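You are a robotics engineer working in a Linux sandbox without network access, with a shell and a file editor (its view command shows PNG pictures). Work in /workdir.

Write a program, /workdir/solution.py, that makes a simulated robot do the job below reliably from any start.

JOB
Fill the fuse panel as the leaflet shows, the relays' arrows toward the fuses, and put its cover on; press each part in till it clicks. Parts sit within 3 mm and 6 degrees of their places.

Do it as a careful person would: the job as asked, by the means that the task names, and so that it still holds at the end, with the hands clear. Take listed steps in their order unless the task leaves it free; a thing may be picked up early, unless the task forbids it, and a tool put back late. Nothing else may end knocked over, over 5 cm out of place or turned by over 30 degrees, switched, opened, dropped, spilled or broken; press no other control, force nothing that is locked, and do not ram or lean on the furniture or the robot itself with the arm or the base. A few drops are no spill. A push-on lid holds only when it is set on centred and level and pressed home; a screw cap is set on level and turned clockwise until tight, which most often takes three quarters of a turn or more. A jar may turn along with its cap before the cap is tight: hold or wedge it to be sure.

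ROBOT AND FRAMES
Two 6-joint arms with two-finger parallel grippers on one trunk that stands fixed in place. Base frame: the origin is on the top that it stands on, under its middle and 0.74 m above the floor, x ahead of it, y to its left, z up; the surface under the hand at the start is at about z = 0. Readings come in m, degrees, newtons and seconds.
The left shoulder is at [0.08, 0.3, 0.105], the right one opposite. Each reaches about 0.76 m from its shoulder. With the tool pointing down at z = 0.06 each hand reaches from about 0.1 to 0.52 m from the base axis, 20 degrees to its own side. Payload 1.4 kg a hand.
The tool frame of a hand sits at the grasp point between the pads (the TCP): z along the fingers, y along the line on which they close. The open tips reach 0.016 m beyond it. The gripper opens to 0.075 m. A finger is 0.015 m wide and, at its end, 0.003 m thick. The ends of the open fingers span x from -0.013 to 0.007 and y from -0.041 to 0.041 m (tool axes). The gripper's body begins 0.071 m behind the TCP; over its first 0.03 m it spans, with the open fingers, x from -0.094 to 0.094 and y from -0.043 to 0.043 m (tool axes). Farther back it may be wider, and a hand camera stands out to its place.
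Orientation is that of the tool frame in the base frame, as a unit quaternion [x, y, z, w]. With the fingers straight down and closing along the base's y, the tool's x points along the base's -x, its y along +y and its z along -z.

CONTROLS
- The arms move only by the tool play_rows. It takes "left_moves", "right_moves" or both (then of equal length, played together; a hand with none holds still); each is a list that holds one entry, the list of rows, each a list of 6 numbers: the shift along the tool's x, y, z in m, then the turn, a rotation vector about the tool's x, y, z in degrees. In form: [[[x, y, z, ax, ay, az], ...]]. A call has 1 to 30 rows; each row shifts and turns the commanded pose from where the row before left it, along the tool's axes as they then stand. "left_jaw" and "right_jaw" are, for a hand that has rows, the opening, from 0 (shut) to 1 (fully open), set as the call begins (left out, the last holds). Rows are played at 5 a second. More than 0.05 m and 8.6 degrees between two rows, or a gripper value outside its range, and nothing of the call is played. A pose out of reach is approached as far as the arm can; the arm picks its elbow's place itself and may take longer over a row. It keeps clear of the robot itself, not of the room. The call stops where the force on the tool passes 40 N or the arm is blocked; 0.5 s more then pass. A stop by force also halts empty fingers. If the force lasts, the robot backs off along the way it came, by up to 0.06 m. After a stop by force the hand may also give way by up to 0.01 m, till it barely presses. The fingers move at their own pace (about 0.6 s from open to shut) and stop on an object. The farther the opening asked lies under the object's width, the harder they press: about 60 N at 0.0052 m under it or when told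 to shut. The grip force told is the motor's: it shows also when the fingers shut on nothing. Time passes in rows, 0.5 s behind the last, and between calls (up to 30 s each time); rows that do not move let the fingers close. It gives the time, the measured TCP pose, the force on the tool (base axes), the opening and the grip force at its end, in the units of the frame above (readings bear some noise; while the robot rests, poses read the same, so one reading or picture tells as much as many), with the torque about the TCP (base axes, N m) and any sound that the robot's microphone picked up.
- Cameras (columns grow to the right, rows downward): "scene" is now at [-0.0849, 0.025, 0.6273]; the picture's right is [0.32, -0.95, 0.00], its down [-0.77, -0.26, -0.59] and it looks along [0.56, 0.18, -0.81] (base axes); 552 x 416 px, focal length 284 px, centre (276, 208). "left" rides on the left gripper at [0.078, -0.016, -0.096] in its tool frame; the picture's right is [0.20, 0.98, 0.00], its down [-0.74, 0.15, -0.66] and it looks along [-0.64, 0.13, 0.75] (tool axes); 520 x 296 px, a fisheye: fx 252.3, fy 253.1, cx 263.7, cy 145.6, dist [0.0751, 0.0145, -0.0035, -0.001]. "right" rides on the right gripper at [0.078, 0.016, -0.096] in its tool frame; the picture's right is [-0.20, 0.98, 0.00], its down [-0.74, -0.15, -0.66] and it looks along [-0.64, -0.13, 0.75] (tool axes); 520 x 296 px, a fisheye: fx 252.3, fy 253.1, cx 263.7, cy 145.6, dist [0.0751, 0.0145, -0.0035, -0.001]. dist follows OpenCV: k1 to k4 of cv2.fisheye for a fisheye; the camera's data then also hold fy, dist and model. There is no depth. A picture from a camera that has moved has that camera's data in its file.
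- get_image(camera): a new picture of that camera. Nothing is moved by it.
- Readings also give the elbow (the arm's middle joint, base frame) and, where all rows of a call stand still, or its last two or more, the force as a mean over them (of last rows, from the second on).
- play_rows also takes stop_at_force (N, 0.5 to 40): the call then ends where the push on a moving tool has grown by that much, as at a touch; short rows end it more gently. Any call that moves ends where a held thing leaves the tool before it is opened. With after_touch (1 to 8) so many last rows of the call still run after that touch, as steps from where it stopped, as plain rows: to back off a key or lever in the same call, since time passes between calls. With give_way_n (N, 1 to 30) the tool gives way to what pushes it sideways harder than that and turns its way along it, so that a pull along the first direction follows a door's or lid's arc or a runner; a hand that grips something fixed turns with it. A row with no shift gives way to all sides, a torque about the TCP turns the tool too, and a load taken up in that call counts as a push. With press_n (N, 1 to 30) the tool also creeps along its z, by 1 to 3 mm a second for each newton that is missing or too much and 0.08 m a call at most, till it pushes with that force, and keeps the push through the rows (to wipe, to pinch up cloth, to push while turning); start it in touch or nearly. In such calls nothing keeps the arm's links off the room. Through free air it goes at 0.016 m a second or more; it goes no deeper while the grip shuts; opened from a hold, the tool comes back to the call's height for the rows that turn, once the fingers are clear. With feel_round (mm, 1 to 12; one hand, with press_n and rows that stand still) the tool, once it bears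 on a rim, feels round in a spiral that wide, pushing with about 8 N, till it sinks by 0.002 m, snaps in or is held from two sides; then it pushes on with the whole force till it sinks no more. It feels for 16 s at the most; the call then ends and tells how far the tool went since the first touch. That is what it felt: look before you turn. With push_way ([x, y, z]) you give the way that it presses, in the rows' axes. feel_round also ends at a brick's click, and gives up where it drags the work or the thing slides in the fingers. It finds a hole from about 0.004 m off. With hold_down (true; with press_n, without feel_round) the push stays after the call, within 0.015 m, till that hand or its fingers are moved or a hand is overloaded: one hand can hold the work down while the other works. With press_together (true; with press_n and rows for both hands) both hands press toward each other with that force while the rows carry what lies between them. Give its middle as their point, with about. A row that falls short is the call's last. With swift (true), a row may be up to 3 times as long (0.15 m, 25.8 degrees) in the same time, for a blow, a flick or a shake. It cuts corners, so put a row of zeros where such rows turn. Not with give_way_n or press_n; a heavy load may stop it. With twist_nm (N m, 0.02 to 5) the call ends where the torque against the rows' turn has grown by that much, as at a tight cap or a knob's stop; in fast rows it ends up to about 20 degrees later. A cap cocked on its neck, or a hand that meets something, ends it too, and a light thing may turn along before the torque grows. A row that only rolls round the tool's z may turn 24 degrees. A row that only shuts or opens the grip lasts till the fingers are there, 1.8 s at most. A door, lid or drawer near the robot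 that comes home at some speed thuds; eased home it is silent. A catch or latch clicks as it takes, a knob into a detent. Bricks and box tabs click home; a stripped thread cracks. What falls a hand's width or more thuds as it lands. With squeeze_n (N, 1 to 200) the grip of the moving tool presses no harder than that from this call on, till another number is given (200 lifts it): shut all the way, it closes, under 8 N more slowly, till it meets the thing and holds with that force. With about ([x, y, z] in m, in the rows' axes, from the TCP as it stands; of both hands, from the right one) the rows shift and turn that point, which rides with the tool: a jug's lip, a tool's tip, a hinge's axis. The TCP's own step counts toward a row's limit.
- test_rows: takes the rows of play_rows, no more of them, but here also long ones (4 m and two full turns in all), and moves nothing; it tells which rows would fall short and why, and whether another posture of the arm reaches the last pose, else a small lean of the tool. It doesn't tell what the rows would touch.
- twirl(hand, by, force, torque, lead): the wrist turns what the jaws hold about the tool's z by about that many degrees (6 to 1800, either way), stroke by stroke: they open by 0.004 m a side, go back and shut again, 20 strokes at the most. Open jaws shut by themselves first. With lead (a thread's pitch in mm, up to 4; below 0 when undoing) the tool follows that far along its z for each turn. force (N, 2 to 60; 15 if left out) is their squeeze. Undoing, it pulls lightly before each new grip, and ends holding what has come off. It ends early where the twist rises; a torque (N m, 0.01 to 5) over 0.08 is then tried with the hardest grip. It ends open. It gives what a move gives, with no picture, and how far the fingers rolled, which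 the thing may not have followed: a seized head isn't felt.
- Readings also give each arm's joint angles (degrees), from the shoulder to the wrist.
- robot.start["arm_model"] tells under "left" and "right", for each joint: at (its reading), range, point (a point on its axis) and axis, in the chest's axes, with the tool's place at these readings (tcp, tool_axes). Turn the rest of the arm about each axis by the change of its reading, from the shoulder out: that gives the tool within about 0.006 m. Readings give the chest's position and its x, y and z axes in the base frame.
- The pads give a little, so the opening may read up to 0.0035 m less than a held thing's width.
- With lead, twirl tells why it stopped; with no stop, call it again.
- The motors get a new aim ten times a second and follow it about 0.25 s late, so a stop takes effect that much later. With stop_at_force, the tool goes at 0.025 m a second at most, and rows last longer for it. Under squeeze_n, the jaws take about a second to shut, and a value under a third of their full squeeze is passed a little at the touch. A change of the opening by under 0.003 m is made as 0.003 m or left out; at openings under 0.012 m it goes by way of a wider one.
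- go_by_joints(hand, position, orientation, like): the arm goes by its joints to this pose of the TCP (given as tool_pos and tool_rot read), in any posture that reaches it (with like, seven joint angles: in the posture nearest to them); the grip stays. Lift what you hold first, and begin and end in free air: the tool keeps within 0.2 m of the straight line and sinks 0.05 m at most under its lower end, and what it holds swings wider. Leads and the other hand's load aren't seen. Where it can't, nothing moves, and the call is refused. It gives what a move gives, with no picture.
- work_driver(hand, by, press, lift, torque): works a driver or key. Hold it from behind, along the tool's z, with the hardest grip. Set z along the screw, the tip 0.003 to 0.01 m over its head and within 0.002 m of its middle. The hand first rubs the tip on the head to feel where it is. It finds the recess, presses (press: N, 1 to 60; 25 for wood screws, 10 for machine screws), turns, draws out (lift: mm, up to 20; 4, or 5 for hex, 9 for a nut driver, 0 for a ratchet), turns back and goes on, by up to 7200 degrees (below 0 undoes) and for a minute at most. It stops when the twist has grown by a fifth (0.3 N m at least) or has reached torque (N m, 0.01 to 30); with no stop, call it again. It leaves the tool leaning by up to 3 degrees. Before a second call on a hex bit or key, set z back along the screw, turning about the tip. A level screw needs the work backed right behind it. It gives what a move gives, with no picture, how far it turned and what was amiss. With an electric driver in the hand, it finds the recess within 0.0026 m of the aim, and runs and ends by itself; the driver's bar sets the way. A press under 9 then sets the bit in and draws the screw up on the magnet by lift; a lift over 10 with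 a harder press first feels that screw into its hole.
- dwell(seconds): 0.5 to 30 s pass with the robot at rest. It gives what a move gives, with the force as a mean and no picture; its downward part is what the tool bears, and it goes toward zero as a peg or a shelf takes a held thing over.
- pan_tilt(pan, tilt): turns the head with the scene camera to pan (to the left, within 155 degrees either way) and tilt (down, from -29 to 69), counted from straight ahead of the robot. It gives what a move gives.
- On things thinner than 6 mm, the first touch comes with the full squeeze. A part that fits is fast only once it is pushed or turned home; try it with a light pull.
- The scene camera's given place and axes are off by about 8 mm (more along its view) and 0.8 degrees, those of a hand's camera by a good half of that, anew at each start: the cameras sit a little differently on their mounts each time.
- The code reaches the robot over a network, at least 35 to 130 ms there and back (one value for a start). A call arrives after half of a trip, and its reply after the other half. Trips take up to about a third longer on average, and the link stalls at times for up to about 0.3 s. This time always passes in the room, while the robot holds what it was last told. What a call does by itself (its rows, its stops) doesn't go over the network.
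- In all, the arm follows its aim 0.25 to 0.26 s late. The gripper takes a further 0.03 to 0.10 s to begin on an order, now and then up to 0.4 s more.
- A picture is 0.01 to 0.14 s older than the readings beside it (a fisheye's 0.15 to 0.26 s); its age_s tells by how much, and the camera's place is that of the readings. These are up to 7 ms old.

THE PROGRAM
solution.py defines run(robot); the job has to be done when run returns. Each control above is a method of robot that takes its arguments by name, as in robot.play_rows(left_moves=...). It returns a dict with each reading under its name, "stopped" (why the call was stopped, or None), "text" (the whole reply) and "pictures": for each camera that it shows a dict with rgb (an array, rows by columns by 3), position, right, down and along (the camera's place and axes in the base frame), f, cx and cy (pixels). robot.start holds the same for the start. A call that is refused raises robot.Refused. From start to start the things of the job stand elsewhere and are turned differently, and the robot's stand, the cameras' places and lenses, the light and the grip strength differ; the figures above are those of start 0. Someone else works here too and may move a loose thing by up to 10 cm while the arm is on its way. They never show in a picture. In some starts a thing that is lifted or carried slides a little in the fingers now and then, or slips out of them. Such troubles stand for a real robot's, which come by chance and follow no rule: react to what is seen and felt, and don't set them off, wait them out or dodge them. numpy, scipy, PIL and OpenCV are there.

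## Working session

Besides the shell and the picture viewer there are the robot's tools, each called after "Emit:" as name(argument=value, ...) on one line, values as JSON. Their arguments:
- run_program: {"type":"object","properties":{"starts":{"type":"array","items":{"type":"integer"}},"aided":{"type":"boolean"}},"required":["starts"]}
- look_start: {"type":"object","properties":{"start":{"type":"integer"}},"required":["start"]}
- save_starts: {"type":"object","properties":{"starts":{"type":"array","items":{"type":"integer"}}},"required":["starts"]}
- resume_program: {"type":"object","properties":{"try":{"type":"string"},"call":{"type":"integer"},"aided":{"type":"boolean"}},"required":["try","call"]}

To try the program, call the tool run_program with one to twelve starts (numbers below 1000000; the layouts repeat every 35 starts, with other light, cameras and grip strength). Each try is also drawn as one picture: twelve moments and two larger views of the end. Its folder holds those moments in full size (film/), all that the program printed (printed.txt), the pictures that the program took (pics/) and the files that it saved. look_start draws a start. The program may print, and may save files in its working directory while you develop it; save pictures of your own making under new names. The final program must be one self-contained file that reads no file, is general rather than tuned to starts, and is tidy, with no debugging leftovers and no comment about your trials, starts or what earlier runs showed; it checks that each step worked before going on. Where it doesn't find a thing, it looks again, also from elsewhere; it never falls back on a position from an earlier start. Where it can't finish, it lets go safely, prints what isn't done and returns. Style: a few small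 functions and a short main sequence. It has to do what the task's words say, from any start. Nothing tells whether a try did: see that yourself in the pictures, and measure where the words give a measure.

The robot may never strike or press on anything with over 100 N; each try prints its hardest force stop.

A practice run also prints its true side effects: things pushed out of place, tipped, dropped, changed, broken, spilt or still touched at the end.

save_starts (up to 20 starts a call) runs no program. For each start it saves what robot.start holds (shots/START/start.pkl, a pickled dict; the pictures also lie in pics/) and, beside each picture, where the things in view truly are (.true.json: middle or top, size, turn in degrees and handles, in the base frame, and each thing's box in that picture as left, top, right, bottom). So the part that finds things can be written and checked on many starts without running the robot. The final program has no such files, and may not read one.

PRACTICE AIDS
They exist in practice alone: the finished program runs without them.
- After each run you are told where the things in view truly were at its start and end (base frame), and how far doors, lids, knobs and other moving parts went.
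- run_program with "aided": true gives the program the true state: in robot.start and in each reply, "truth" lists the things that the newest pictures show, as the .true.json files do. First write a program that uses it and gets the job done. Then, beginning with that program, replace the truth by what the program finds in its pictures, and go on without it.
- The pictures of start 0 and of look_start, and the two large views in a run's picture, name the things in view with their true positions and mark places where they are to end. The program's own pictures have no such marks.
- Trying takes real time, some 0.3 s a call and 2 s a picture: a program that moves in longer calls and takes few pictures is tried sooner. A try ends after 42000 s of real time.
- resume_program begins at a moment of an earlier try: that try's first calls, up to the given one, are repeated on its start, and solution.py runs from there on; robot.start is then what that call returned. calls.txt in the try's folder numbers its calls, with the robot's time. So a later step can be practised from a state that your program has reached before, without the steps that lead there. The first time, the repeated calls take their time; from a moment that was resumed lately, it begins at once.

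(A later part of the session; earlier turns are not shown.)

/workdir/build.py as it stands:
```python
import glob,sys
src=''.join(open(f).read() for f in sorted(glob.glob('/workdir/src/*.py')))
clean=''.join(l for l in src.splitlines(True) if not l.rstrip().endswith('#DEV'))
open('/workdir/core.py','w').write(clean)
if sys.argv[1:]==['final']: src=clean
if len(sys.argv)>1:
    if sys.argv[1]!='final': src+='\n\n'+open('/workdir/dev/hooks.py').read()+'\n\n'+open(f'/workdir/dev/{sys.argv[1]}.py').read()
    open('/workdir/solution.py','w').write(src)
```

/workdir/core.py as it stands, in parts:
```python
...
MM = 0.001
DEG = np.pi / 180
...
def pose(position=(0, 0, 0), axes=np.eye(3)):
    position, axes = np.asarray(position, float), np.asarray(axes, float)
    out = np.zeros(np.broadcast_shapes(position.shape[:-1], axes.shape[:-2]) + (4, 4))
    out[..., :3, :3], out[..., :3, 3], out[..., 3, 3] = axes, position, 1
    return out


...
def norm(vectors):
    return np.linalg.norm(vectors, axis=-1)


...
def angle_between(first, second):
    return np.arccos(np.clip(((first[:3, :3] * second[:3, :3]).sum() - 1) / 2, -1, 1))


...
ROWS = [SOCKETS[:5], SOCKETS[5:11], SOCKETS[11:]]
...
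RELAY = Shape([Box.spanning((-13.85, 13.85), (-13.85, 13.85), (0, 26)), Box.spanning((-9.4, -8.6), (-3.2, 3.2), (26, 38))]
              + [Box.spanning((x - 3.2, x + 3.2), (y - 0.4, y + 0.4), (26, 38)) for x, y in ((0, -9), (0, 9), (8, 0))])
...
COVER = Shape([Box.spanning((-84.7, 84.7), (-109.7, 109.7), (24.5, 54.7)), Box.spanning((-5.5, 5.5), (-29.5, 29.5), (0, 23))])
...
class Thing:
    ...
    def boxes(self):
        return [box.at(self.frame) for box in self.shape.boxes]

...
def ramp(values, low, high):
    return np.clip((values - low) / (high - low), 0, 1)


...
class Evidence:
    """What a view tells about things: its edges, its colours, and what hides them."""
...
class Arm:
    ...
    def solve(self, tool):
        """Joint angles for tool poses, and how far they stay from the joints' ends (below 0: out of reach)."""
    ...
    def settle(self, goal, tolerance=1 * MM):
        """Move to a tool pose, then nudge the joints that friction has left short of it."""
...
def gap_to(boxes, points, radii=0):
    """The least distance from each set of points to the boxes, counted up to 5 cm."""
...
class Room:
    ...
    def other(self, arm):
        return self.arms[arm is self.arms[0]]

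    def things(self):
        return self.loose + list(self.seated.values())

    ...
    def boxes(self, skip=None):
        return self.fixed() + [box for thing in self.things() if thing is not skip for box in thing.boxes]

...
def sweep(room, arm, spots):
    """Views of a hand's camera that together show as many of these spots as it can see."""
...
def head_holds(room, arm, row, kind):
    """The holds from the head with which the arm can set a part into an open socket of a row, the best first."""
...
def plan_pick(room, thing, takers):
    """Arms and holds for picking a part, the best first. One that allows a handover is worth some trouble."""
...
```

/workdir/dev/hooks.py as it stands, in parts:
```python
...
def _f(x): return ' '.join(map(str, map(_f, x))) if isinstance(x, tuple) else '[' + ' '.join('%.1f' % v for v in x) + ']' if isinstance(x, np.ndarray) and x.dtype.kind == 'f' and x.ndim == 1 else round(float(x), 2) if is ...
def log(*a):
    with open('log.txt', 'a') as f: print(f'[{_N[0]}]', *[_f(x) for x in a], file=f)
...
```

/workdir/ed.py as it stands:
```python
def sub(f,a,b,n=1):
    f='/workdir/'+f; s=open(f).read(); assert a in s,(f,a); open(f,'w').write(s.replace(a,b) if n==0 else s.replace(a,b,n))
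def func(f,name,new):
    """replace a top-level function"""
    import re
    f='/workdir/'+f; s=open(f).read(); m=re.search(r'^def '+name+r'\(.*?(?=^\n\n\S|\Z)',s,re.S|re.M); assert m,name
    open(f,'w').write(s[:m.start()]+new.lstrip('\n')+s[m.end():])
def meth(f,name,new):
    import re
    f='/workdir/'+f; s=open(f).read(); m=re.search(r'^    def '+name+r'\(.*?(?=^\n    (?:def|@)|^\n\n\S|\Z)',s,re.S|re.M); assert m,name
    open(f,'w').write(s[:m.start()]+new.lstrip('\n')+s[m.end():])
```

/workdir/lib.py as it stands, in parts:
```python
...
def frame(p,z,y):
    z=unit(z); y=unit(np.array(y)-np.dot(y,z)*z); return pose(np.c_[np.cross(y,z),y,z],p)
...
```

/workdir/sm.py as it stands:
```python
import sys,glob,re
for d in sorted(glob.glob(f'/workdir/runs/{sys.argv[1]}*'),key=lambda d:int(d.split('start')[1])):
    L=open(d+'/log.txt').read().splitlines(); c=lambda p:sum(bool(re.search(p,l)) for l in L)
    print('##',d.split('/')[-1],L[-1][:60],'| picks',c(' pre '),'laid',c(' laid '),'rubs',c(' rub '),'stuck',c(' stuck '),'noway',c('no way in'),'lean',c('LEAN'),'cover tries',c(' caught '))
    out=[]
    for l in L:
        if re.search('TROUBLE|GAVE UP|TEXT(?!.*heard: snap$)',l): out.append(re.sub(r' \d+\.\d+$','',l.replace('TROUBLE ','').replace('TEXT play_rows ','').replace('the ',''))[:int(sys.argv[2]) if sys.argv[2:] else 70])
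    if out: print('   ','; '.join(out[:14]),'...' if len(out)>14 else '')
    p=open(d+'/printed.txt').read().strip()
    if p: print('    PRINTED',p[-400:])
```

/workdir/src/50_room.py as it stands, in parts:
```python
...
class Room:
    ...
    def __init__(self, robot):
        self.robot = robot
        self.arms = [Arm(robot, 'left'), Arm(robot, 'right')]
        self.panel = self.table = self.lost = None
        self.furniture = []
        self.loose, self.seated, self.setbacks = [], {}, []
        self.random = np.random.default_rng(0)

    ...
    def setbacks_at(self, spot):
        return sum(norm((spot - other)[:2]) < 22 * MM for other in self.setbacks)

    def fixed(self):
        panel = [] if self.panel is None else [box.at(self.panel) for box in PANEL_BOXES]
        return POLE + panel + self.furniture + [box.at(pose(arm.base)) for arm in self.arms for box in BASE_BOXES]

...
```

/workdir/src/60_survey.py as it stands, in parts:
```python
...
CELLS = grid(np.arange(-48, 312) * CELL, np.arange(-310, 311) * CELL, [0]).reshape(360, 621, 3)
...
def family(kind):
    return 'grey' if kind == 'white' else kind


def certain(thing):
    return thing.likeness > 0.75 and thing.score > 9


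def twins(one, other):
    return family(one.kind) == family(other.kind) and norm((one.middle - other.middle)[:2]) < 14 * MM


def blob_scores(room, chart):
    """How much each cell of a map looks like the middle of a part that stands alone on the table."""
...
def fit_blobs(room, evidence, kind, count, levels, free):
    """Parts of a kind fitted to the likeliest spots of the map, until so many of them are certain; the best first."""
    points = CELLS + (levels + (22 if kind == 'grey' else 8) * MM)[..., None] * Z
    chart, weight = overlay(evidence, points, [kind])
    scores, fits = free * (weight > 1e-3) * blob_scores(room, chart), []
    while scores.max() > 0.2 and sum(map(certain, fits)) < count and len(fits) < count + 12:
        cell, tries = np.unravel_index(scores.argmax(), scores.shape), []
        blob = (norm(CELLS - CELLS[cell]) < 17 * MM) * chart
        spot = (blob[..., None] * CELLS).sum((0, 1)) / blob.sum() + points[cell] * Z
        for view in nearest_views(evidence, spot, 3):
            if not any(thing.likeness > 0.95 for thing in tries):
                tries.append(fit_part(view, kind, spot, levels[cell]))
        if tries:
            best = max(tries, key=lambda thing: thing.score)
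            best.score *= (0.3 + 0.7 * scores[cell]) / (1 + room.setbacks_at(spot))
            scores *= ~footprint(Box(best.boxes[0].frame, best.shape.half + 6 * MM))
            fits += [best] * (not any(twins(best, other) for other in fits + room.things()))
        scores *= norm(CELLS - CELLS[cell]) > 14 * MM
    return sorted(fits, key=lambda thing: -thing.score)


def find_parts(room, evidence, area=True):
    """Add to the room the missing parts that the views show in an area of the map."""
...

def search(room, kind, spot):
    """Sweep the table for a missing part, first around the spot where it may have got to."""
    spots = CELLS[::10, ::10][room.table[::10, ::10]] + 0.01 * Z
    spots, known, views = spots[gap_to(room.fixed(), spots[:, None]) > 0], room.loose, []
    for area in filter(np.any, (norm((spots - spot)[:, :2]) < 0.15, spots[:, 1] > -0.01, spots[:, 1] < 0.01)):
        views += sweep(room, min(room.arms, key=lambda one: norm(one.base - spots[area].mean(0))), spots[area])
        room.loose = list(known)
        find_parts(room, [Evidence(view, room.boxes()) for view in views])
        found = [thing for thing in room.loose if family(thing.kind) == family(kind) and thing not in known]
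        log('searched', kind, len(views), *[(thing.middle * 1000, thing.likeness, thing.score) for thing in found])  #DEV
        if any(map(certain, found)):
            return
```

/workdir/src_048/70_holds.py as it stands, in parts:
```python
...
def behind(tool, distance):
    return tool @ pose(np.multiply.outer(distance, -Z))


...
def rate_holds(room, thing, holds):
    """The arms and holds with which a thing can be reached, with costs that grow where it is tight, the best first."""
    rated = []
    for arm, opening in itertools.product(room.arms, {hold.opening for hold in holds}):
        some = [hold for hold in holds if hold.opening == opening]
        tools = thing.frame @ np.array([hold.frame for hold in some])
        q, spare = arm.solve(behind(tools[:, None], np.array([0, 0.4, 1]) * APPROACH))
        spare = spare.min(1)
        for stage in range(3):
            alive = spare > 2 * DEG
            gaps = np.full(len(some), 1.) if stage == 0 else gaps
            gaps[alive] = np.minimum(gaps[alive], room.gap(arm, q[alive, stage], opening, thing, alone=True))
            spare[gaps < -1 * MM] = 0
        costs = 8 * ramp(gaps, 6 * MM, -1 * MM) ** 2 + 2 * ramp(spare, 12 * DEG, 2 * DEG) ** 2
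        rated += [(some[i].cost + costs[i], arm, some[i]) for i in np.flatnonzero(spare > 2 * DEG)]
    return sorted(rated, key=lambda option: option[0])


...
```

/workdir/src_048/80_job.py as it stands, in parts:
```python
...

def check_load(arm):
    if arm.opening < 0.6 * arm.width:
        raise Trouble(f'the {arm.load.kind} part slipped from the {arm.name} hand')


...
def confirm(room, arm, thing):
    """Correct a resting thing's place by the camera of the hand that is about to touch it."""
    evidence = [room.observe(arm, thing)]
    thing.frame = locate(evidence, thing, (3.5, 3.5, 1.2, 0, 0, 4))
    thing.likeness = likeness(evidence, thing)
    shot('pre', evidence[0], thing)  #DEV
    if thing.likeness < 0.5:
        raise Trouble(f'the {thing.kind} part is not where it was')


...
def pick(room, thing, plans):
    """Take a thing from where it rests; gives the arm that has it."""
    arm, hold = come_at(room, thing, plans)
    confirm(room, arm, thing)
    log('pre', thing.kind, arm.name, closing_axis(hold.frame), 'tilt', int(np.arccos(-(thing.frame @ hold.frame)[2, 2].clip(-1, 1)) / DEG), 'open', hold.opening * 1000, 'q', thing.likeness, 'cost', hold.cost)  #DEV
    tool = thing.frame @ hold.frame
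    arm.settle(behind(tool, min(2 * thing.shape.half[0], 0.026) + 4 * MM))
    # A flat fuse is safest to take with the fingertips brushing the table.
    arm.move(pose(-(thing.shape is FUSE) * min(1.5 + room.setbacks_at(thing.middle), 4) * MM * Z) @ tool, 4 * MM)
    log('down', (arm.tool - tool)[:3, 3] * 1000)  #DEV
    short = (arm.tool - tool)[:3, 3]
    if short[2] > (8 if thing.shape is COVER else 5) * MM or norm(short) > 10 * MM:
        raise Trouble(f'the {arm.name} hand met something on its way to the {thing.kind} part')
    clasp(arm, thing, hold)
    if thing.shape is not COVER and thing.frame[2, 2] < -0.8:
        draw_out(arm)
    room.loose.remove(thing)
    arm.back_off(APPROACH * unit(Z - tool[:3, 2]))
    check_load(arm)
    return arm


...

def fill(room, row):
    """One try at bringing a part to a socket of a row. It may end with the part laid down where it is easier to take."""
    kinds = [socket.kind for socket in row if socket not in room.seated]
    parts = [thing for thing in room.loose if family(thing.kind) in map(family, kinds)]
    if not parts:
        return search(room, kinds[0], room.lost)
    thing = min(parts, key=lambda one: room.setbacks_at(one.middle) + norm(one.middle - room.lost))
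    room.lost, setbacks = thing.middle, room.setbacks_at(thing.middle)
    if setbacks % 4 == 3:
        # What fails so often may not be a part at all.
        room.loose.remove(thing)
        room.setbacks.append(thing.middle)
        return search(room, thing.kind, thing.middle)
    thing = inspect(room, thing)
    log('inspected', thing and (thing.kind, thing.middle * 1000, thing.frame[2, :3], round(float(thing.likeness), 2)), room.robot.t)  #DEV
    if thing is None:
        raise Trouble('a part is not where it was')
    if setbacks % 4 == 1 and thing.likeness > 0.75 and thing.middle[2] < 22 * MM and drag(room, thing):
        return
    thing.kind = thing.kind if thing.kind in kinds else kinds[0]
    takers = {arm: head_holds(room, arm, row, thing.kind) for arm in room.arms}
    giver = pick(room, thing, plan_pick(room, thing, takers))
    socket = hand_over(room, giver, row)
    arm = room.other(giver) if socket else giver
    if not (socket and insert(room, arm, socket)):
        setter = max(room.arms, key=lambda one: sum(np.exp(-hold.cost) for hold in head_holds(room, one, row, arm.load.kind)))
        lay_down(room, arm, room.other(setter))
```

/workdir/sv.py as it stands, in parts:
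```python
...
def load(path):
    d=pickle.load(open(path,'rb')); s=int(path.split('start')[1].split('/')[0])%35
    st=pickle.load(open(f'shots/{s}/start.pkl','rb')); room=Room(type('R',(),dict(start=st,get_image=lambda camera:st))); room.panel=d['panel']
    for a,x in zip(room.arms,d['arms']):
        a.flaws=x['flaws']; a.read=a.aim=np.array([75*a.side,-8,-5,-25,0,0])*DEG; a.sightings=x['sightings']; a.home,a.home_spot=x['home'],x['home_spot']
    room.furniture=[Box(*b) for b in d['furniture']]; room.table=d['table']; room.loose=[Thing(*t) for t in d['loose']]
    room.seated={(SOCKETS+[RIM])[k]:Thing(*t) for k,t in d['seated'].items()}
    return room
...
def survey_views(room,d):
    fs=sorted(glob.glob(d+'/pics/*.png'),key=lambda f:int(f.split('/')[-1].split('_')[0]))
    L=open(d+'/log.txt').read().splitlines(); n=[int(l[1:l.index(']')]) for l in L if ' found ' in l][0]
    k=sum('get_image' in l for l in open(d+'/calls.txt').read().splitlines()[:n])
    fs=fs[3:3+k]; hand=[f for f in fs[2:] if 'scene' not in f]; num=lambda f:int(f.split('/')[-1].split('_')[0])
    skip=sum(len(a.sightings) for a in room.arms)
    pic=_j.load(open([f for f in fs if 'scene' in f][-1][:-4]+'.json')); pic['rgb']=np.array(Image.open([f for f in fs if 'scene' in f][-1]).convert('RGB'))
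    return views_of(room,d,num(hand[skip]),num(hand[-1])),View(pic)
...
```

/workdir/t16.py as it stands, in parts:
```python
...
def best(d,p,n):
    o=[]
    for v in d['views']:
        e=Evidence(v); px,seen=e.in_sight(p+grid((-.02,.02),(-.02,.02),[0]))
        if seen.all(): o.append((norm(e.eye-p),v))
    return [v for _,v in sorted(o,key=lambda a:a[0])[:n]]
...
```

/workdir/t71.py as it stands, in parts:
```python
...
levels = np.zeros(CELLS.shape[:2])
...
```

```bash
cd /workdir && python3 - <<'E'
from ed import *
sub('src/60_survey.py',"""            best.score *= (0.3 + 0.7 * scores[cell]) / (1 + room.setbacks_at(spot))
""","""            # The ribs of a tray look much like a relay.
            on_tray = kind == 'grey' and levels[cell] > 10 * MM
            best.score *= (0.3 + 0.7 * scores[cell]) / (1 + 0.6 * on_tray + room.setbacks_at(spot))
""")
sub('src/50_room.py',"        self.loose, self.seated, self.setbacks = [], {}, []\n","        self.loose, self.seated = [], {}\n        self.setbacks, self.failed_picks = [], []\n")
sub('src/50_room.py',"""    def fixed(self):""","""    def failures_like(self, arm, tool):
        \"\"\"How many picks have failed with the arm at about this tool pose.\"\"\"
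        return sum(ramp(angle_between(tool, other), 70 * DEG, 10 * DEG) for one, other in self.failed_picks
                   if one is arm and norm((tool - other)[:3, 3]) < 30 * MM)

    def fixed(self):""")
sub('src/70_holds.py',"rated += [(some[i].cost + costs[i], arm, some[i]) for i in np.flatnonzero(spare > 2 * DEG)]",
 "rated += [(some[i].cost + costs[i] + 2 * room.failures_like(arm, tools[i]), arm, some[i]) for i in np.flatnonzero(spare > 2 * DEG)]")
sub('src/80_job.py',"""    tool = thing.frame @ hold.frame
    arm.settle(behind(tool, min(""","""    tool = thing.frame @ hold.frame
    room.failed_picks.append((arm, tool))
    arm.settle(behind(tool, min(""")
sub('src/80_job.py',"""    check_load(arm)
    return arm
""","""    check_load(arm)
    room.failed_picks.pop()
    return arm
""")
sub('src/80_job.py',"    if thing.likeness < 0.5:","    if thing.likeness < 0.5 - 0.05 * min(room.setbacks_at(thing.middle), 3):")
sub('src/80_job.py','''def fill(room, row):''','''def doubt(room, thing):
    """Forget what looks so vague or fails so often that it may not be a part at all, and search for its kind."""
    room.loose.remove(thing)
    room.setbacks.append(thing.middle)
    search(room, thing.kind, thing.middle)


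def fill(room, row):''')
sub('src/80_job.py',"""        # What fails so often may not be a part at all.
        room.loose.remove(thing)
        room.setbacks.append(thing.middle)
        return search(room, thing.kind, thing.middle)
""","""        return doubt(room, thing)
""")
sub('src/80_job.py',"""    if setbacks % 4 == 1 and thing.likeness""","""    if setbacks < 2 and thing.likeness < 0.68:
        return doubt(room, thing)
    if setbacks % 4 == 1 and thing.likeness""")
E
python3 build.py; grep -B3 -A4 'inspected.* 0.6[59] ' runs/047_start40/log.txt runs/048_start50/log.txt | grep -v -e labels -e kept | cut -d: -f2- | cut -c1-140; cat > t75.py <<'E'
from sv import *
for d in ('runs/048_start56','runs/048_start58'):
    room=load(d+'/k.state'); views,scene=survey_views(room,d)
    ev=[Evidence(v,room.fixed()) for v in views]; room.loose=[t for t in room.loose if t.shape is not RELAY]
    import core; _f=core.fit_blobs
    def f(*a):
        r=_f(*a); print([(*(t.middle*1000).astype(int).tolist(),round(float(t.likeness),2),round(float(t.score),1)) for t in r]); return r
    core.fit_blobs=f; find_parts(room,ev); core.fit_blobs=_f
E
python3 t75.py
```

```text
runs/047_start40/log.txt-[233] down [-0.8 1.0 0.4]
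runs/047_start40/log.txt-[235] no offer [-0.0 -1.0 0.0]
runs/047_start40/log.txt-[240] laid [159.9 -12.6 18.1]
[258] inspected white [155.2 -7.1 14.2] [-1.0 0.0 0.0] 0.69 490.5
runs/047_start40/log.txt-[265] pre white right 1 tilt 0 open 43.7 q 0.81 cost 0.03
runs/047_start40/log.txt-[271] down [0.0 -1.0 -0.7]
runs/047_start40/log.txt-[278] load [-0.1 0.3 -0.2 0.1 0.0 0.1] 1.03
runs/047_start40/log.txt-[285] offered [-1.7 7.5 -2.9 0.1 1.7 -1.0] 1.22 lean 0 [304.1 -86.2 104.3]
--
runs/048_start50/log.txt-[370] check [0.5 0.2 -0.6] 0.99
runs/048_start50/log.txt-[370] === seated 2 cpu 116
[387] inspected white [105.0 -69.3 16.2] [0.0 -1.0 0.0] 0.65 619.1
runs/048_start50/log.txt-[394] pre white right 0 tilt 14 open 43.7 q 0.81 cost 0.28
runs/048_start50/log.txt-[397] down [1.2 -2.5 -1.7]
runs/048_start50/log.txt-[403] load [0.6 -0.1 -0.2 -0.2 0.1 0.2] 0.46
runs/048_start50/log.txt-[410] offered [-4.7 -0.2 -4.6 -2.1 -0.2 -0.4] 1.26 lean 10 [305.9 -98.1 78.0]
[(203, -645, 13, 0.94, 18.0), (380, -630, 13, 0.9, 15.1), (458, -159, 13, 0.74, 9.8), (476, -272, 13, 0.8, 9.6), (175, -512, 13, 0.77, 8.4), (246, -558, 31, 0.73, 5.6), (246, -531, 31, 0.7, 5.4), (247, -472, 31, 0.69, 2.8), (99, -23, 13, 0.56, 2.3), (-69, -84, 13, 0.6, 2.1), (306, -269, 13, 0.51, 1.2), (337, -150, 56, 0.49, 0.4), (-65, -254, 13, 0.45, -0.1), (326, -159, 56, 0.42, -0.2), (348, -229, 55, 0.07, -0.3), (262, -332, 31, 0.4, -0.6), (346, 306, 25, 0.44, -1.0)]
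[(159, -326, 13, 1.03, 25.5), (161, -181, 13, 0.94, 17.0), (76, -457, 13, 0.93, 15.3), (110, -587, 13, 0.92, 13.0), (351, -32, 24, 0.95, 7.5), (245, -500, 31, 0.75, 5.0), (349, -274, 56, 0.68, 4.3), (261, -450, 31, 0.64, 3.4), (-65, 76, 13, 0.72, 3.4), (566, -77, 13, 0.68, 2.8), (565, -126, 13, 0.67, 2.6), (-70, 103, 13, 0.62, 2.3), (548, -186, 24, 0.64, 2.0), (260, -590, 31, 0.56, 1.7), (566, -197, 13, 0.58, 1.6), (556, 93, 13, 0.0, -0.0), (299, -473, 24, 0.33, -3.2)]
```

```bash
cd /workdir && python3 - <<'E'
from ed import *
sub('src/60_survey.py','''def twins(one, other):
    return family(one.kind) == family(other.kind) and norm((one.middle - other.middle)[:2]) < 14 * MM


''','')
sub('src/60_survey.py',"""            fits += [best] * (not any(twins(best, other) for other in fits + room.things()))
""","""            rivals = fits + room.loose + [other for other in room.seated.values() if family(other.kind) == kind]
            if all(norm((best.middle - other.middle)[:2]) > 14 * MM for other in rivals):
                fits.append(best)
""")
func('src/60_survey.py','search','''
def search(room, kind, spot):
    """Sweep the table for a missing part, first around the spot where it may have got to. In the end, take stock of all parts anew."""
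    spots = CELLS[::10, ::10][room.table[::10, ::10]] + 0.01 * Z
    spots, known, views = spots[gap_to(room.fixed(), spots[:, None]) > 0], room.loose, []
    for area in filter(np.any, (norm((spots - spot)[:, :2]) < 0.15, spots[:, 1] > -0.01, spots[:, 1] < 0.01)):
        views += sweep(room, min(room.arms, key=lambda one: norm(one.base - spots[area].mean(0))), spots[area])
        room.loose = list(known)
        find_parts(room, [Evidence(view, room.boxes()) for view in views])
        found = [thing for thing in room.loose if family(thing.kind) == family(kind) and thing not in known]
        log('searched', kind, len(views), *[(thing.middle * 1000, thing.likeness, thing.score) for thing in found])  #DEV
        if any(map(certain, found)):
            return
    room.loose = [thing for thing in known if thing.shape is COVER]
    find_parts(room, [Evidence(view, room.boxes()) for view in views])
    log('stock', len(room.things()))  #DEV
''')
sub('src/60_survey.py',"    return thing.likeness > 0.75 and thing.score > 9\n","    return thing.likeness > 0.75 and thing.score > 9 or thing.likeness > 1.15 and thing.score > 3\n")
E
python3 build.py d1; python3 t75.py; cat > t76.py <<'E'
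from sv import *
room=load('runs/048_start48/k16.state'); print([(t.kind,t.middle*1000) for t in room.loose])
thing=[t for t in room.loose if t.kind!='cover'][0]
d=pickle.load(open(glob.glob('runs/048_start48/s1670_pre.pkl')[0],'rb')); thing.frame=d['frame']
takers={arm:head_holds(room,arm,ROWS[2],thing.kind) for arm in room.arms}
for k in range(4):
    t0=time.time(); arm,hold=plan_pick(room,thing,takers)[0]; tool=thing.frame@hold.frame
    print(arm.name,hold.cost,arm.solve(tool)[0]/DEG,time.time()-t0); room.failed_picks.append((arm,tool)); room.setbacks.append(thing.middle)
E
python3 t76.py
```

```text
[(203, -645, 13, 0.94, 18.0), (380, -630, 13, 0.9, 15.1), (458, -159, 13, 0.74, 9.8), (476, -272, 13, 0.8, 9.6), (175, -512, 13, 0.77, 8.4), (246, -558, 31, 0.73, 5.6), (246, -531, 31, 0.7, 5.4), (247, -472, 31, 0.69, 2.8), (-62, 83, 13, 0.62, 2.5), (-69, -84, 13, 0.6, 2.1), (306, -269, 13, 0.51, 1.2), (337, -150, 56, 0.49, 0.4), (-65, -254, 13, 0.45, -0.1), (326, -159, 56, 0.42, -0.2), (348, -229, 55, 0.07, -0.3), (425, -606, 13, 0.35, -0.5), (262, -332, 31, 0.4, -0.6)]
[(159, -326, 13, 1.03, 25.5), (161, -181, 13, 0.94, 17.0), (76, -457, 13, 0.93, 15.3), (110, -587, 13, 0.92, 13.0), (245, -500, 31, 0.75, 5.0), (349, -274, 56, 0.68, 4.3), (261, -450, 31, 0.64, 3.4), (-65, 76, 13, 0.72, 3.4), (566, -77, 13, 0.68, 2.8), (565, -126, 13, 0.67, 2.6), (-70, 103, 13, 0.62, 2.3), (548, -186, 24, 0.64, 2.0), (260, -590, 31, 0.56, 1.7), (566, -197, 13, 0.58, 1.6), (556, 93, 13, 0.0, -0.0), (157, -118, 24, 0.29, -3.1), (299, -473, 24, 0.33, -3.2)]
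[('cover', array([ 463.7, -325.4,   15.1])), ('blue', array([ 172.2, -155.8,    3.5]))]
left 0.22728025108747635 [-83.3  45.6 -24.7 -20.9  -0.  -96.1] 1.6975703239440918
left 0.8178848192566859 [-78.5  46.  -26.9 -22.   14.7  78.7] 5.451910972595215
right 0.8178848192566859 [ 48.5 -18.1  53.9 -46.  -11.1 -46.9] 5.1998536586761475
right 0.8178848192566859 [ 74.7 -25.2  63.4 -42.4 -14.4 106.4] 3.3819289207458496
```

Emit:
run_program(starts=[59,60,61,63,64,65,67,68,69])

```text
start 59: the program ran to its end; ended at 3225 s after 1941 calls; force stops 0; side effects: none; picture: runs/049_start59/film.png
truly, at the start (base frame, m): fifty amp fuse middle [0.417, 0.181, 0.005], turned 134.0 degrees; thirty amp fuse middle [0.48, 0.265, 0.005], turned 2.0 degrees; twenty amp fuse middle [0.192, -0.091, 0.005], turned -79.0 degrees; sixty amp fuse middle [0.066, 0.069, 0.005], turned -107.0 degrees; forty amp fuse middle [0.479, 0.168, 0.005], turned 130.0 degrees; thirty amp fuse middle [0.496, 0.411, 0.005], turned 9.0 degrees; twenty amp fuse middle [0.09, 0.164, 0.005], turned 141.0 degrees; sixty amp fuse middle [0.136, 0.012, 0.005], turned -10.0 degrees; fifty amp fuse middle [0.277, 0.098, 0.005], turned 158.0 degrees; twenty amp fuse middle [0.183, 0.104, 0.005], turned 56.0 degrees; forty amp fuse middle [0.359, 0.393, 0.005], turned 31.0 degrees; thirty amp fuse middle [0.403, 0.102, 0.005], turned -30.0 degrees; grey relay middle [0.457, -0.154, 0.014], turned 89.0 degrees; white relay middle [0.205, 0.027, 0.014], turned 82.0 degrees; grey relay middle [0.129, -0.241, 0.014], turned 11.0 degrees; white relay middle [0.206, -0.186, 0.014], turned 12.0 degrees
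truly, at the end (base frame, m): fifty amp fuse middle [0.279, -0.035, 0.039], turned 90.0 degrees; thirty amp fuse middle [0.279, -0.125, 0.038], turned 90.0 degrees; twenty amp fuse middle [0.331, -0.035, 0.039], turned 90.0 degrees; sixty amp fuse middle [0.279, -0.005, 0.039], turned 90.0 degrees; forty amp fuse middle [0.279, -0.095, 0.038], turned 90.0 degrees; thirty amp fuse middle [0.331, -0.005, 0.038], turned 90.0 degrees; twenty amp fuse middle [0.279, 0.025, 0.039], turned 90.0 degrees; sixty amp fuse middle [0.331, -0.065, 0.038], turned 90.0 degrees; fifty amp fuse middle [0.331, 0.025, 0.039], turned 90.0 degrees; twenty amp fuse middle [0.279, -0.065, 0.038], turned 90.0 degrees; forty amp fuse middle [0.331, -0.095, 0.039], turned 90.0 degrees; thirty amp fuse middle [0.331, -0.125, 0.038], turned 90.0 degrees; grey relay middle [0.383, 0.034, 0.041], turned -90.0 degrees; white relay middle [0.383, -0.008, 0.041], turned -90.0 degrees; grey relay middle [0.383, -0.05, 0.041], turned -90.0 degrees; grey relay middle [0.383, -0.092, 0.042], turned -91.0 degrees

start 60: the program ran to its end; ended at 3045 s after 1859 calls; force stops 2, the hardest at 48 N; side effects: none; picture: runs/049_start60/film.png
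truly, at the start (base frame, m): fifty amp fuse middle [0.234, -0.024, 0.005], turned 103.0 degrees; thirty amp fuse middle [0.393, 0.0, 0.005], turned 37.0 degrees; twenty amp fuse middle [0.554, 0.234, 0.005], turned -48.0 degrees; sixty amp fuse middle [0.455, -0.265, 0.005], turned -84.0 degrees; forty amp fuse middle [0.449, 0.2, 0.005], turned 33.0 degrees; thirty amp fuse middle [0.482, 0.022, 0.005], turned 124.0 degrees; twenty amp fuse middle [0.477, -0.166, 0.005], turned -177.0 degrees; sixty amp fuse middle [0.476, -0.107, 0.005], turned 43.0 degrees; fifty amp fuse middle [0.319, -0.017, 0.011], turned 136.0 degrees; twenty amp fuse middle [0.417, 0.099, 0.005], turned 154.0 degrees; forty amp fuse middle [0.423, 0.301, 0.005], turned -115.0 degrees; thirty amp fuse middle [0.195, 0.031, 0.005], turned 118.0 degrees; grey relay middle [0.071, -0.465, 0.014], turned 136.0 degrees; white relay middle [0.175, -0.093, 0.014], turned 171.0 degrees; grey relay middle [0.159, -0.284, 0.014], turned 19.0 degrees; grey relay middle [0.293, -0.619, 0.014], turned 8.0 degrees
truly, at the end (base frame, m): fifty amp fuse middle [0.331, -0.075, 0.039], turned 90.0 degrees; thirty amp fuse middle [0.331, -0.225, 0.038], turned 90.0 degrees; twenty amp fuse middle [0.279, -0.165, 0.039], turned 90.0 degrees; sixty amp fuse middle [0.279, -0.105, 0.039], turned -90.0 degrees; forty amp fuse middle [0.331, -0.195, 0.038], turned 90.0 degrees; thirty amp fuse middle [0.279, -0.225, 0.039], turned 90.0 degrees; twenty amp fuse middle [0.279, -0.075, 0.039], turned 90.0 degrees; sixty amp fuse middle [0.331, -0.165, 0.038], turned 90.0 degrees; fifty amp fuse middle [0.279, -0.135, 0.039], turned 90.0 degrees; twenty amp fuse middle [0.331, -0.135, 0.039], turned 90.0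 degrees; forty amp fuse middle [0.279, -0.195, 0.039], turned 90.0 degrees; thirty amp fuse middle [0.331, -0.105, 0.039], turned 90.0 degrees; grey relay middle [0.383, -0.066, 0.041], turned -90.0 degrees; white relay middle [0.383, -0.108, 0.041], turned -90.0 degrees; grey relay middle [0.383, -0.192, 0.042], turned -90.0 degrees; grey relay middle [0.383, -0.15, 0.042], turned -90.0 degrees

start 61: the program ran to its end; ended at 2858 s after 1672 calls; force stops 0; side effects: none; picture: runs/049_start61/film.png
truly, at the start (base frame, m): fifty amp fuse middle [0.16, -0.016, 0.005], turned -70.0 degrees; thirty amp fuse middle [0.192, 0.041, 0.005], turned -15.0 degrees; twenty amp fuse middle [0.192, 0.296, 0.005], turned 157.0 degrees; sixty amp fuse middle [0.111, 0.125, 0.005], turned -123.0 degrees; forty amp fuse middle [0.486, 0.065, 0.005], turned -122.0 degrees; thirty amp fuse middle [0.496, 0.145, 0.005], turned 157.0 degrees; twenty amp fuse middle [0.471, -0.09, 0.005], turned -148.0 degrees; sixty amp fuse middle [0.355, 0.374, 0.005], turned -17.0 degrees; fifty amp fuse middle [0.371, 0.032, 0.005], turned 85.0 degrees; twenty amp fuse middle [0.179, -0.073, 0.005], turned -111.0 degrees; forty amp fuse middle [0.26, 0.047, 0.005], turned 170.0 degrees; thirty amp fuse middle [0.418, 0.09, 0.005], turned -1.0 degrees; grey relay middle [0.324, -0.459, 0.014], turned -35.0 degrees; grey relay middle [0.319, -0.311, 0.014], turned -26.0 degrees; white relay middle [0.152, -0.177, 0.014], turned 64.0 degrees; clear cover middle [0.541, -0.329, 0.028], turned -123.0 degrees
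truly, at the end (base frame, m): fifty amp fuse middle [0.331, -0.025, 0.039], turned 90.0 degrees; thirty amp fuse middle [0.331, -0.175, 0.039], turned 90.0 degrees; twenty amp fuse middle [0.279, -0.115, 0.039], turned 90.0 degrees; sixty amp fuse middle [0.279, -0.055, 0.039], turned 90.0 degrees; forty amp fuse middle [0.279, -0.145, 0.039], turned 90.0 degrees; thirty amp fuse middle [0.279, -0.175, 0.039], turned 90.0 degrees; twenty amp fuse middle [0.279, -0.025, 0.039], turned 90.0 degrees; sixty amp fuse middle [0.331, -0.115, 0.038], turned 90.0 degrees; fifty amp fuse middle [0.279, -0.085, 0.039], turned 90.0 degrees; twenty amp fuse middle [0.331, -0.085, 0.038], turned 90.0 degrees; forty amp fuse middle [0.331, -0.145, 0.039], turned 90.0 degrees; thirty amp fuse middle [0.331, -0.055, 0.039], turned 90.0 degrees; grey relay middle [0.383, -0.1, 0.041], turned -90.0 degrees; white relay middle [0.383, -0.184, 0.042], turned -90.0 degrees; grey relay middle [0.383, -0.016, 0.042], turned -90.0 degrees; grey relay middle [0.383, -0.142, 0.041], turned -89.0 degrees

start 63: the program ran to its end; ended at 3111 s after 1890 calls; force stops 0; side effects: none; picture: runs/049_start63/film.png
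truly, at the start (base frame, m): fifty amp fuse middle [0.122, 0.465, 0.005], turned 21.0 degrees; thirty amp fuse middle [0.458, 0.534, 0.005], turned -159.0 degrees; twenty amp fuse middle [0.212, 0.568, 0.005], turned -135.0 degrees; sixty amp fuse middle [0.208, 0.228, 0.005], turned -127.0 degrees; forty amp fuse middle [0.468, 0.363, 0.005], turned 105.0 degrees; thirty amp fuse middle [0.402, 0.386, 0.005], turned -50.0 degrees; twenty amp fuse middle [0.478, 0.397, 0.005], turned 159.0 degrees; sixty amp fuse middle [0.245, 0.362, 0.005], turned -94.0 degrees; twenty amp fuse middle [0.471, 0.463, 0.005], turned 69.0 degrees; forty amp fuse middle [0.131, 0.178, 0.005], turned -86.0 degrees; thirty amp fuse middle [0.334, 0.673, 0.005], turned 102.0 degrees; grey relay middle [0.402, 0.068, 0.014], turned 130.0 degrees; white relay middle [0.173, 0.012, 0.014], turned -107.0 degrees; grey relay middle [0.113, -0.048, 0.014], turned -116.0 degrees; grey relay middle [0.206, 0.157, 0.014], turned 157.0 degrees; white relay middle [0.175, 0.091, 0.014], turned -97.0 degrees
truly, at the end (base frame, m): fifty amp fuse middle [0.279, 0.215, 0.039], turned 90.0 degrees; thirty amp fuse middle [0.331, 0.125, 0.039], turned 90.0 degrees; twenty amp fuse middle [0.279, 0.185, 0.038], turned 90.0 degrees; sixty amp fuse middle [0.331, 0.185, 0.038], turned 90.0 degrees; forty amp fuse middle [0.331, 0.155, 0.039], turned 90.0 degrees; thirty amp fuse middle [0.331, 0.245, 0.039], turned 90.0 degrees; twenty amp fuse middle [0.331, 0.215, 0.039], turned 90.0 degrees; sixty amp fuse middle [0.279, 0.245, 0.039], turned 90.0 degrees; fifty amp fuse middle [0.331, 0.275, 0.038], turned 90.0 degrees; twenty amp fuse middle [0.279, 0.275, 0.038], turned 90.0 degrees; forty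 amp fuse middle [0.279, 0.155, 0.039], turned 90.0 degrees; thirty amp fuse middle [0.279, 0.125, 0.039], turned 90.0 degrees; grey relay middle [0.383, 0.158, 0.042], turned -91.0 degrees; white relay middle [0.383, 0.242, 0.042], turned -91.0 degrees; grey relay middle [0.383, 0.2, 0.041], turned -90.0 degrees; grey relay middle [0.383, 0.284, 0.041], turned -90.0 degrees

start 64: the program ran to its end; ended at 2652 s after 1634 calls; force stops 2, the hardest at 48 N; side effects: none; picture: runs/049_start64/film.png
truly, at the start (base frame, m): fifty amp fuse middle [0.288, 0.431, 0.005], turned -92.0 degrees; thirty amp fuse middle [0.148, 0.153, 0.005], turned 144.0 degrees; twenty amp fuse middle [0.453, 0.207, 0.005], turned -55.0 degrees; sixty amp fuse middle [0.451, -0.079, 0.005], turned -135.0 degrees; forty amp fuse middle [0.495, 0.146, 0.005], turned 40.0 degrees; thirty amp fuse middle [0.147, 0.269, 0.005], turned 137.0 degrees; twenty amp fuse middle [0.468, -0.022, 0.005], turned 90.0 degrees; sixty amp fuse middle [0.326, 0.405, 0.005], turned 164.0 degrees; fifty amp fuse middle [0.159, 0.038, 0.005], turned 58.0 degrees; twenty amp fuse middle [0.485, 0.061, 0.005], turned -112.0 degrees; forty amp fuse middle [0.207, 0.13, 0.005], turned 160.0 degrees; thirty amp fuse middle [0.277, 0.146, 0.005], turned -171.0 degrees; grey relay middle [0.373, -0.171, 0.014], turned -34.0 degrees; white relay middle [0.258, -0.143, 0.014], turned -25.0 degrees; grey relay middle [0.476, -0.155, 0.014], turned -64.0 degrees; grey relay middle [0.103, -0.113, 0.014], turned 121.0 degrees
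truly, at the end (base frame, m): fifty amp fuse middle [0.279, 0.015, 0.038], turned 90.0 degrees; thirty amp fuse middle [0.331, 0.045, 0.039], turned 90.0 degrees; twenty amp fuse middle [0.331, 0.015, 0.038], turned 90.0 degrees; sixty amp fuse middle [0.279, 0.045, 0.039], turned 90.0 degrees; forty amp fuse middle [0.279, -0.045, 0.039], turned 90.0 degrees; thirty amp fuse middle [0.331, -0.075, 0.038], turned 90.0 degrees; twenty amp fuse middle [0.279, -0.015, 0.039], turned 90.0 degrees; sixty amp fuse middle [0.331, -0.015, 0.039], turned -90.0 degrees; fifty amp fuse middle [0.331, 0.075, 0.039], turned 90.0 degrees; twenty amp fuse middle [0.279, 0.075, 0.038], turned 90.0 degrees; forty amp fuse middle [0.331, -0.045, 0.039], turned 90.0 degrees; thirty amp fuse middle [0.279, -0.075, 0.039], turned 90.0 degrees; grey relay middle [0.383, 0.084, 0.042], turned -90.0 degrees; white relay middle [0.383, 0.042, 0.042], turned -90.0 degrees; grey relay middle [0.383, 0.0, 0.042], turned -91.0 degrees; grey relay middle [0.383, -0.042, 0.042], turned -90.0 degrees

start 65: the program ran to its end; ended at 2900 s after 1634 calls; force stops 2, the hardest at 48 N; side effects: none; picture: runs/049_start65/film.png
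truly, at the start (base frame, m): fifty amp fuse middle [0.219, 0.302, 0.005], turned 152.0 degrees; thirty amp fuse middle [0.474, 0.315, 0.005], turned 176.0 degrees; twenty amp fuse middle [0.184, -0.144, 0.005], turned 22.0 degrees; sixty amp fuse middle [0.145, 0.062, 0.005], turned -43.0 degrees; forty amp fuse middle [0.476, 0.168, 0.005], turned -91.0 degrees; thirty amp fuse middle [0.217, -0.063, 0.005], turned 7.0 degrees; twenty amp fuse middle [0.416, 0.256, 0.005], turned 161.0 degrees; sixty amp fuse middle [0.409, 0.49, 0.005], turned 122.0 degrees; fifty amp fuse middle [0.225, 0.113, 0.005], turned -7.0 degrees; twenty amp fuse middle [0.219, 0.191, 0.005], turned 24.0 degrees; forty amp fuse middle [0.177, -0.001, 0.005], turned -34.0 degrees; thirty amp fuse middle [0.392, 0.159, 0.005], turned -72.0 degrees; grey relay middle [0.322, -0.342, 0.014], turned -94.0 degrees; white relay middle [0.338, -0.464, 0.014], turned -68.0 degrees; grey relay middle [0.269, -0.129, 0.014], turned 155.0 degrees; grey relay middle [0.474, -0.037, 0.014], turned -12.0 degrees
truly, at the end (base frame, m): fifty amp fuse middle [0.279, 0.015, 0.038], turned 90.0 degrees; thirty amp fuse middle [0.279, -0.075, 0.039], turned 90.0 degrees; twenty amp fuse middle [0.331, 0.015, 0.039], turned 90.0 degrees; sixty amp fuse middle [0.331, -0.015, 0.038], turned 90.0 degrees; forty amp fuse middle [0.279, -0.045, 0.039], turned 90.0 degrees; thirty amp fuse middle [0.331, 0.045, 0.039], turned 90.0 degrees; twenty amp fuse middle [0.279, -0.015, 0.039], turned 90.0 degrees; sixty amp fuse middle [0.279, 0.045, 0.038], turned 90.0 degrees; fifty amp fuse middle [0.331, 0.075, 0.039], turned 90.0 degrees; twenty amp fuse middle [0.279, 0.075, 0.039], turned 90.0 degrees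; forty amp fuse middle [0.331, -0.045, 0.038], turned 90.0 degrees; thirty amp fuse middle [0.331, -0.075, 0.039], turned 90.0 degrees; grey relay middle [0.383, 0.0, 0.042], turned -90.0 degrees; white relay middle [0.383, 0.042, 0.042], turned -90.0 degrees; grey relay middle [0.383, -0.042, 0.041], turned -90.0 degrees; grey relay middle [0.383, 0.084, 0.042], turned -90.0 degrees

start 67: the program ran to its end; ended at 2752 s after 1320 calls; force stops 0; side effects: none; picture: runs/049_start67/film.png
truly, at the start (base frame, m): fifty amp fuse middle [0.477, 0.175, 0.005], turned 152.0 degrees; thirty amp fuse middle [0.141, 0.018, 0.005], turned -44.0 degrees; twenty amp fuse middle [0.357, 0.143, 0.005], turned 61.0 degrees; sixty amp fuse middle [0.312, 0.477, 0.005], turned -67.0 degrees; forty amp fuse middle [0.261, 0.148, 0.005], turned -22.0 degrees; thirty amp fuse middle [0.432, 0.283, 0.005], turned -144.0 degrees; twenty amp fuse middle [0.487, 0.014, 0.005], turned 61.0 degrees; sixty amp fuse middle [0.394, 0.427, 0.005], turned 87.0 degrees; fifty amp fuse middle [0.153, 0.199, 0.005], turned -103.0 degrees; twenty amp fuse middle [0.417, 0.183, 0.005], turned 79.0 degrees; forty amp fuse middle [0.178, 0.094, 0.005], turned -151.0 degrees; thirty amp fuse middle [0.212, 0.39, 0.005], turned -179.0 degrees; grey relay middle [0.167, -0.16, 0.014], turned -106.0 degrees; white relay middle [0.441, -0.053, 0.014], turned 149.0 degrees; grey relay middle [0.335, -0.15, 0.014], turned 3.0 degrees; white relay middle [0.223, -0.098, 0.014], turned 81.0 degrees
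truly, at the end (base frame, m): fifty amp fuse middle [0.477, 0.175, 0.005], turned 152.0 degrees; thirty amp fuse middle [0.141, 0.018, 0.005], turned -44.0 degrees; twenty amp fuse middle [0.357, 0.143, 0.005], turned 61.0 degrees; sixty amp fuse middle [0.312, 0.477, 0.005], turned -67.0 degrees; forty amp fuse middle [0.261, 0.148, 0.005], turned -22.0 degrees; thirty amp fuse middle [0.432, 0.283, 0.005], turned -144.0 degrees; twenty amp fuse middle [0.511, -0.026, 0.005], turned 57.0 degrees; sixty amp fuse middle [0.394, 0.427, 0.005], turned 87.0 degrees; fifty amp fuse middle [0.153, 0.199, 0.005], turned -103.0 degrees; twenty amp fuse middle [0.417, 0.183, 0.005], turned 79.0 degrees; forty amp fuse middle [0.178, 0.094, 0.005], turned -151.0 degrees; thirty amp fuse middle [0.212, 0.39, 0.005], turned -179.0 degrees; grey relay middle [0.383, -0.042, 0.041], turned -90.0 degrees; white relay middle [0.383, 0.042, 0.042], turned -89.0 degrees; grey relay middle [0.136, -0.348, 0.014], turned 101.0 degrees; grey relay middle [0.383, 0.083, 0.042], turned -90.0 degrees

start 68: the program ran to its end; ended at 3167 s after 1892 calls; force stops 2, the hardest at 57 N; side effects: none; picture: runs/049_start68/film.png
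truly, at the start (base frame, m): fifty amp fuse middle [0.439, 0.609, 0.005], turned 75.0 degrees; thirty amp fuse middle [0.109, 0.418, 0.005], turned 15.0 degrees; twenty amp fuse middle [0.471, 0.366, 0.005], turned -6.0 degrees; sixty amp fuse middle [0.129, 0.566, 0.005], turned -118.0 degrees; forty amp fuse middle [0.403, 0.358, 0.005], turned -102.0 degrees; thirty amp fuse middle [0.214, 0.494, 0.005], turned 26.0 degrees; twenty amp fuse middle [0.213, 0.318, 0.005], turned -170.0 degrees; sixty amp fuse middle [0.478, 0.54, 0.005], turned 102.0 degrees; fifty amp fuse middle [0.434, 0.43, 0.005], turned -117.0 degrees; twenty amp fuse middle [0.17, 0.373, 0.005], turned 49.0 degrees; forty amp fuse middle [0.146, 0.283, 0.005], turned -118.0 degrees; thirty amp fuse middle [0.415, 0.539, 0.005], turned -68.0 degrees; grey relay middle [0.222, 0.083, 0.014], turned -58.0 degrees; white relay middle [0.128, -0.179, 0.014], turned 3.0 degrees; grey relay middle [0.354, 0.012, 0.014], turned -91.0 degrees; grey relay middle [0.21, 0.166, 0.014], turned 76.0 degrees
truly, at the end (base frame, m): fifty amp fuse middle [0.279, 0.215, 0.039], turned 90.0 degrees; thirty amp fuse middle [0.331, 0.245, 0.039], turned 90.0 degrees; twenty amp fuse middle [0.279, 0.185, 0.039], turned 90.0 degrees; sixty amp fuse middle [0.331, 0.185, 0.039], turned 90.0 degrees; forty amp fuse middle [0.279, 0.155, 0.038], turned 90.0 degrees; thirty amp fuse middle [0.331, 0.125, 0.039], turned 90.0 degrees; twenty amp fuse middle [0.331, 0.215, 0.039], turned 90.0 degrees; sixty amp fuse middle [0.279, 0.245, 0.039], turned 90.0 degrees; fifty amp fuse middle [0.331, 0.275, 0.038], turned 90.0 degrees; twenty amp fuse middle [0.279, 0.275, 0.039], turned 90.0 degrees; forty amp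 fuse middle [0.331, 0.155, 0.039], turned 90.0 degrees; thirty amp fuse middle [0.279, 0.125, 0.039], turned -90.0 degrees; grey relay middle [0.383, 0.159, 0.042], turned -90.0 degrees; white relay middle [0.383, 0.116, 0.042], turned -91.0 degrees; grey relay middle [0.383, 0.2, 0.042], turned -91.0 degrees; grey relay middle [0.383, 0.284, 0.042], turned -90.0 degrees

start 69: the program ran to its end; ended at 3389 s after 1946 calls; force stops 2, the hardest at 52 N; side effects: none; picture: runs/049_start69/film.png
truly, at the start (base frame, m): fifty amp fuse middle [0.434, 0.473, 0.005], turned 0.0 degrees; thirty amp fuse middle [0.423, 0.33, 0.005], turned 11.0 degrees; twenty amp fuse middle [0.395, 0.375, 0.005], turned 31.0 degrees; sixty amp fuse middle [0.274, 0.348, 0.005], turned 24.0 degrees; forty amp fuse middle [0.185, 0.424, 0.005], turned -89.0 degrees; thirty amp fuse middle [0.338, 0.632, 0.005], turned 111.0 degrees; twenty amp fuse middle [0.433, 0.62, 0.005], turned -63.0 degrees; sixty amp fuse middle [0.146, 0.275, 0.005], turned 136.0 degrees; fifty amp fuse middle [0.214, 0.275, 0.005], turned 49.0 degrees; twenty amp fuse middle [0.224, 0.123, 0.005], turned -79.0 degrees; forty amp fuse middle [0.125, 0.521, 0.005], turned 58.0 degrees; thirty amp fuse middle [0.205, 0.569, 0.005], turned -106.0 degrees; grey relay middle [0.125, 0.028, 0.014], turned -20.0 degrees; white relay middle [0.155, 0.167, 0.014], turned 11.0 degrees; grey relay middle [0.107, -0.04, 0.014], turned 26.0 degrees; grey relay middle [0.25, -0.274, 0.014], turned 29.0 degrees
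truly, at the end (base frame, m): fifty amp fuse middle [0.279, 0.215, 0.038], turned 90.0 degrees; thirty amp fuse middle [0.331, 0.245, 0.038], turned 90.0 degrees; twenty amp fuse middle [0.279, 0.275, 0.039], turned 90.0 degrees; sixty amp fuse middle [0.331, 0.185, 0.039], turned 90.0 degrees; forty amp fuse middle [0.331, 0.155, 0.039], turned 90.0 degrees; thirty amp fuse middle [0.279, 0.125, 0.038], turned 90.0 degrees; twenty amp fuse middle [0.279, 0.185, 0.039], turned 90.0 degrees; sixty amp fuse middle [0.279, 0.245, 0.039], turned 90.0 degrees; fifty amp fuse middle [0.331, 0.275, 0.039], turned 90.0 degrees; twenty amp fuse middle [0.331, 0.215, 0.038], turned 90.0 degrees; forty amp fuse middle [0.279, 0.155, 0.038], turned 90.0 degrees; grey relay middle [0.383, 0.284, 0.042], turned -90.0 degrees; white relay middle [0.383, 0.116, 0.042], turned -90.0 degrees; grey relay middle [0.383, 0.2, 0.042], turned -90.0 degrees; grey relay middle [0.383, 0.158, 0.042], turned -90.0 degrees; white relay middle [0.383, 0.242, 0.042], turned -91.0 degrees
```

```bash
cd /workdir && python3 sm.py 049 70
```

```text
## 049_start59 [1941] END 18 3224.8 cpu 613 MB 260 | picks 22 laid 4 rubs 17 stuck 0 noway 0 lean 1 cover tries 1
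    [309] white part is not where it was; [349] no hand can get at white part; [544] a part is not where it was; [1178] row 4 (right hand): held thing left tool; [1178] right arm was stopped: stopped in row 4 (right hand): held thin 
## 049_start60 [1859] END 18 3044.7 cpu 498 MB 254 | picks 23 laid 4 rubs 25 stuck 2 noway 0 lean 2 cover tries 1
    [308] right hand met something on its way to grey part; [322] grey part is not where it was 
## 049_start61 [1672] END 18 2857.8 cpu 518 MB 260 | picks 23 laid 4 rubs 17 stuck 0 noway 0 lean 1 cover tries 1
    [228]  left hand out of reach, approached as far as arm can: row 7 (ro; [228] left arm fell short 
## 049_start63 [1890] END 18 3111.4 cpu 501 MB 249 | picks 29 laid 10 rubs 19 stuck 0 noway 0 lean 1 cover tries 1
    [708]  right hand out of reach, approached as far as arm can: row 2 (r; [708] right arm fell short 
## 049_start64 [1634] END 18 2651.8 cpu 447 MB 257 | picks 22 laid 4 rubs 17 stuck 0 noway 0 lean 2 cover tries 1
## 049_start65 [1634] END 18 2900.0 cpu 538 MB 257 | picks 21 laid 3 rubs 17 stuck 0 noway 0 lean 0 cover tries 1
## 049_start67 [1320] END 4 2752.3 cpu 1012 MB 312 | picks 6 laid 1 rubs 4 stuck 0 noway 0 lean 0 cover tries 0
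    [232] row 6 (right hand): held thing left tool; [232] right arm was stopped: stopped in row 6 (right hand): held thing; [334] a part is not where it was; [544] there is no view of a part; [544] there is no view of a part; [544] there is no view of a part; [716] a part is not where it was; [930] a part is not where it was; [942] a part is not where it was; [954] a part is not where it was; [1124] a part is not where it was; [1293] a part is not where it was; [1305] a part is not where it was; [1317] a part is not where it was ...
## 049_start68 [1891] END 18 3167.0 cpu 505 MB 248 | picks 30 laid 11 rubs 17 stuck 0 noway 0 lean 0 cover tries 1
    [279]  left hand out of reach, approached as far as arm can: row 1 (ro; [279] left arm fell short; [281]  left hand out of reach, approached as far as arm can: row 1 (ro; [282]  left hand out of reach, approached as far as arm can: row 1 (ro; [283]  left hand out of reach, approached as far as arm can: row 1 (ro; [1244]  left hand out of reach, approached as far as arm can: row 5 (r 
## 049_start69 [1946] END 18 3388.7 cpu 580 MB 250 | picks 30 laid 11 rubs 17 stuck 0 noway 0 lean 1 cover tries 1
    [211] white part is not where it was; [300] a part is not where it was; [858] left hand met something on its way to blue part 
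```

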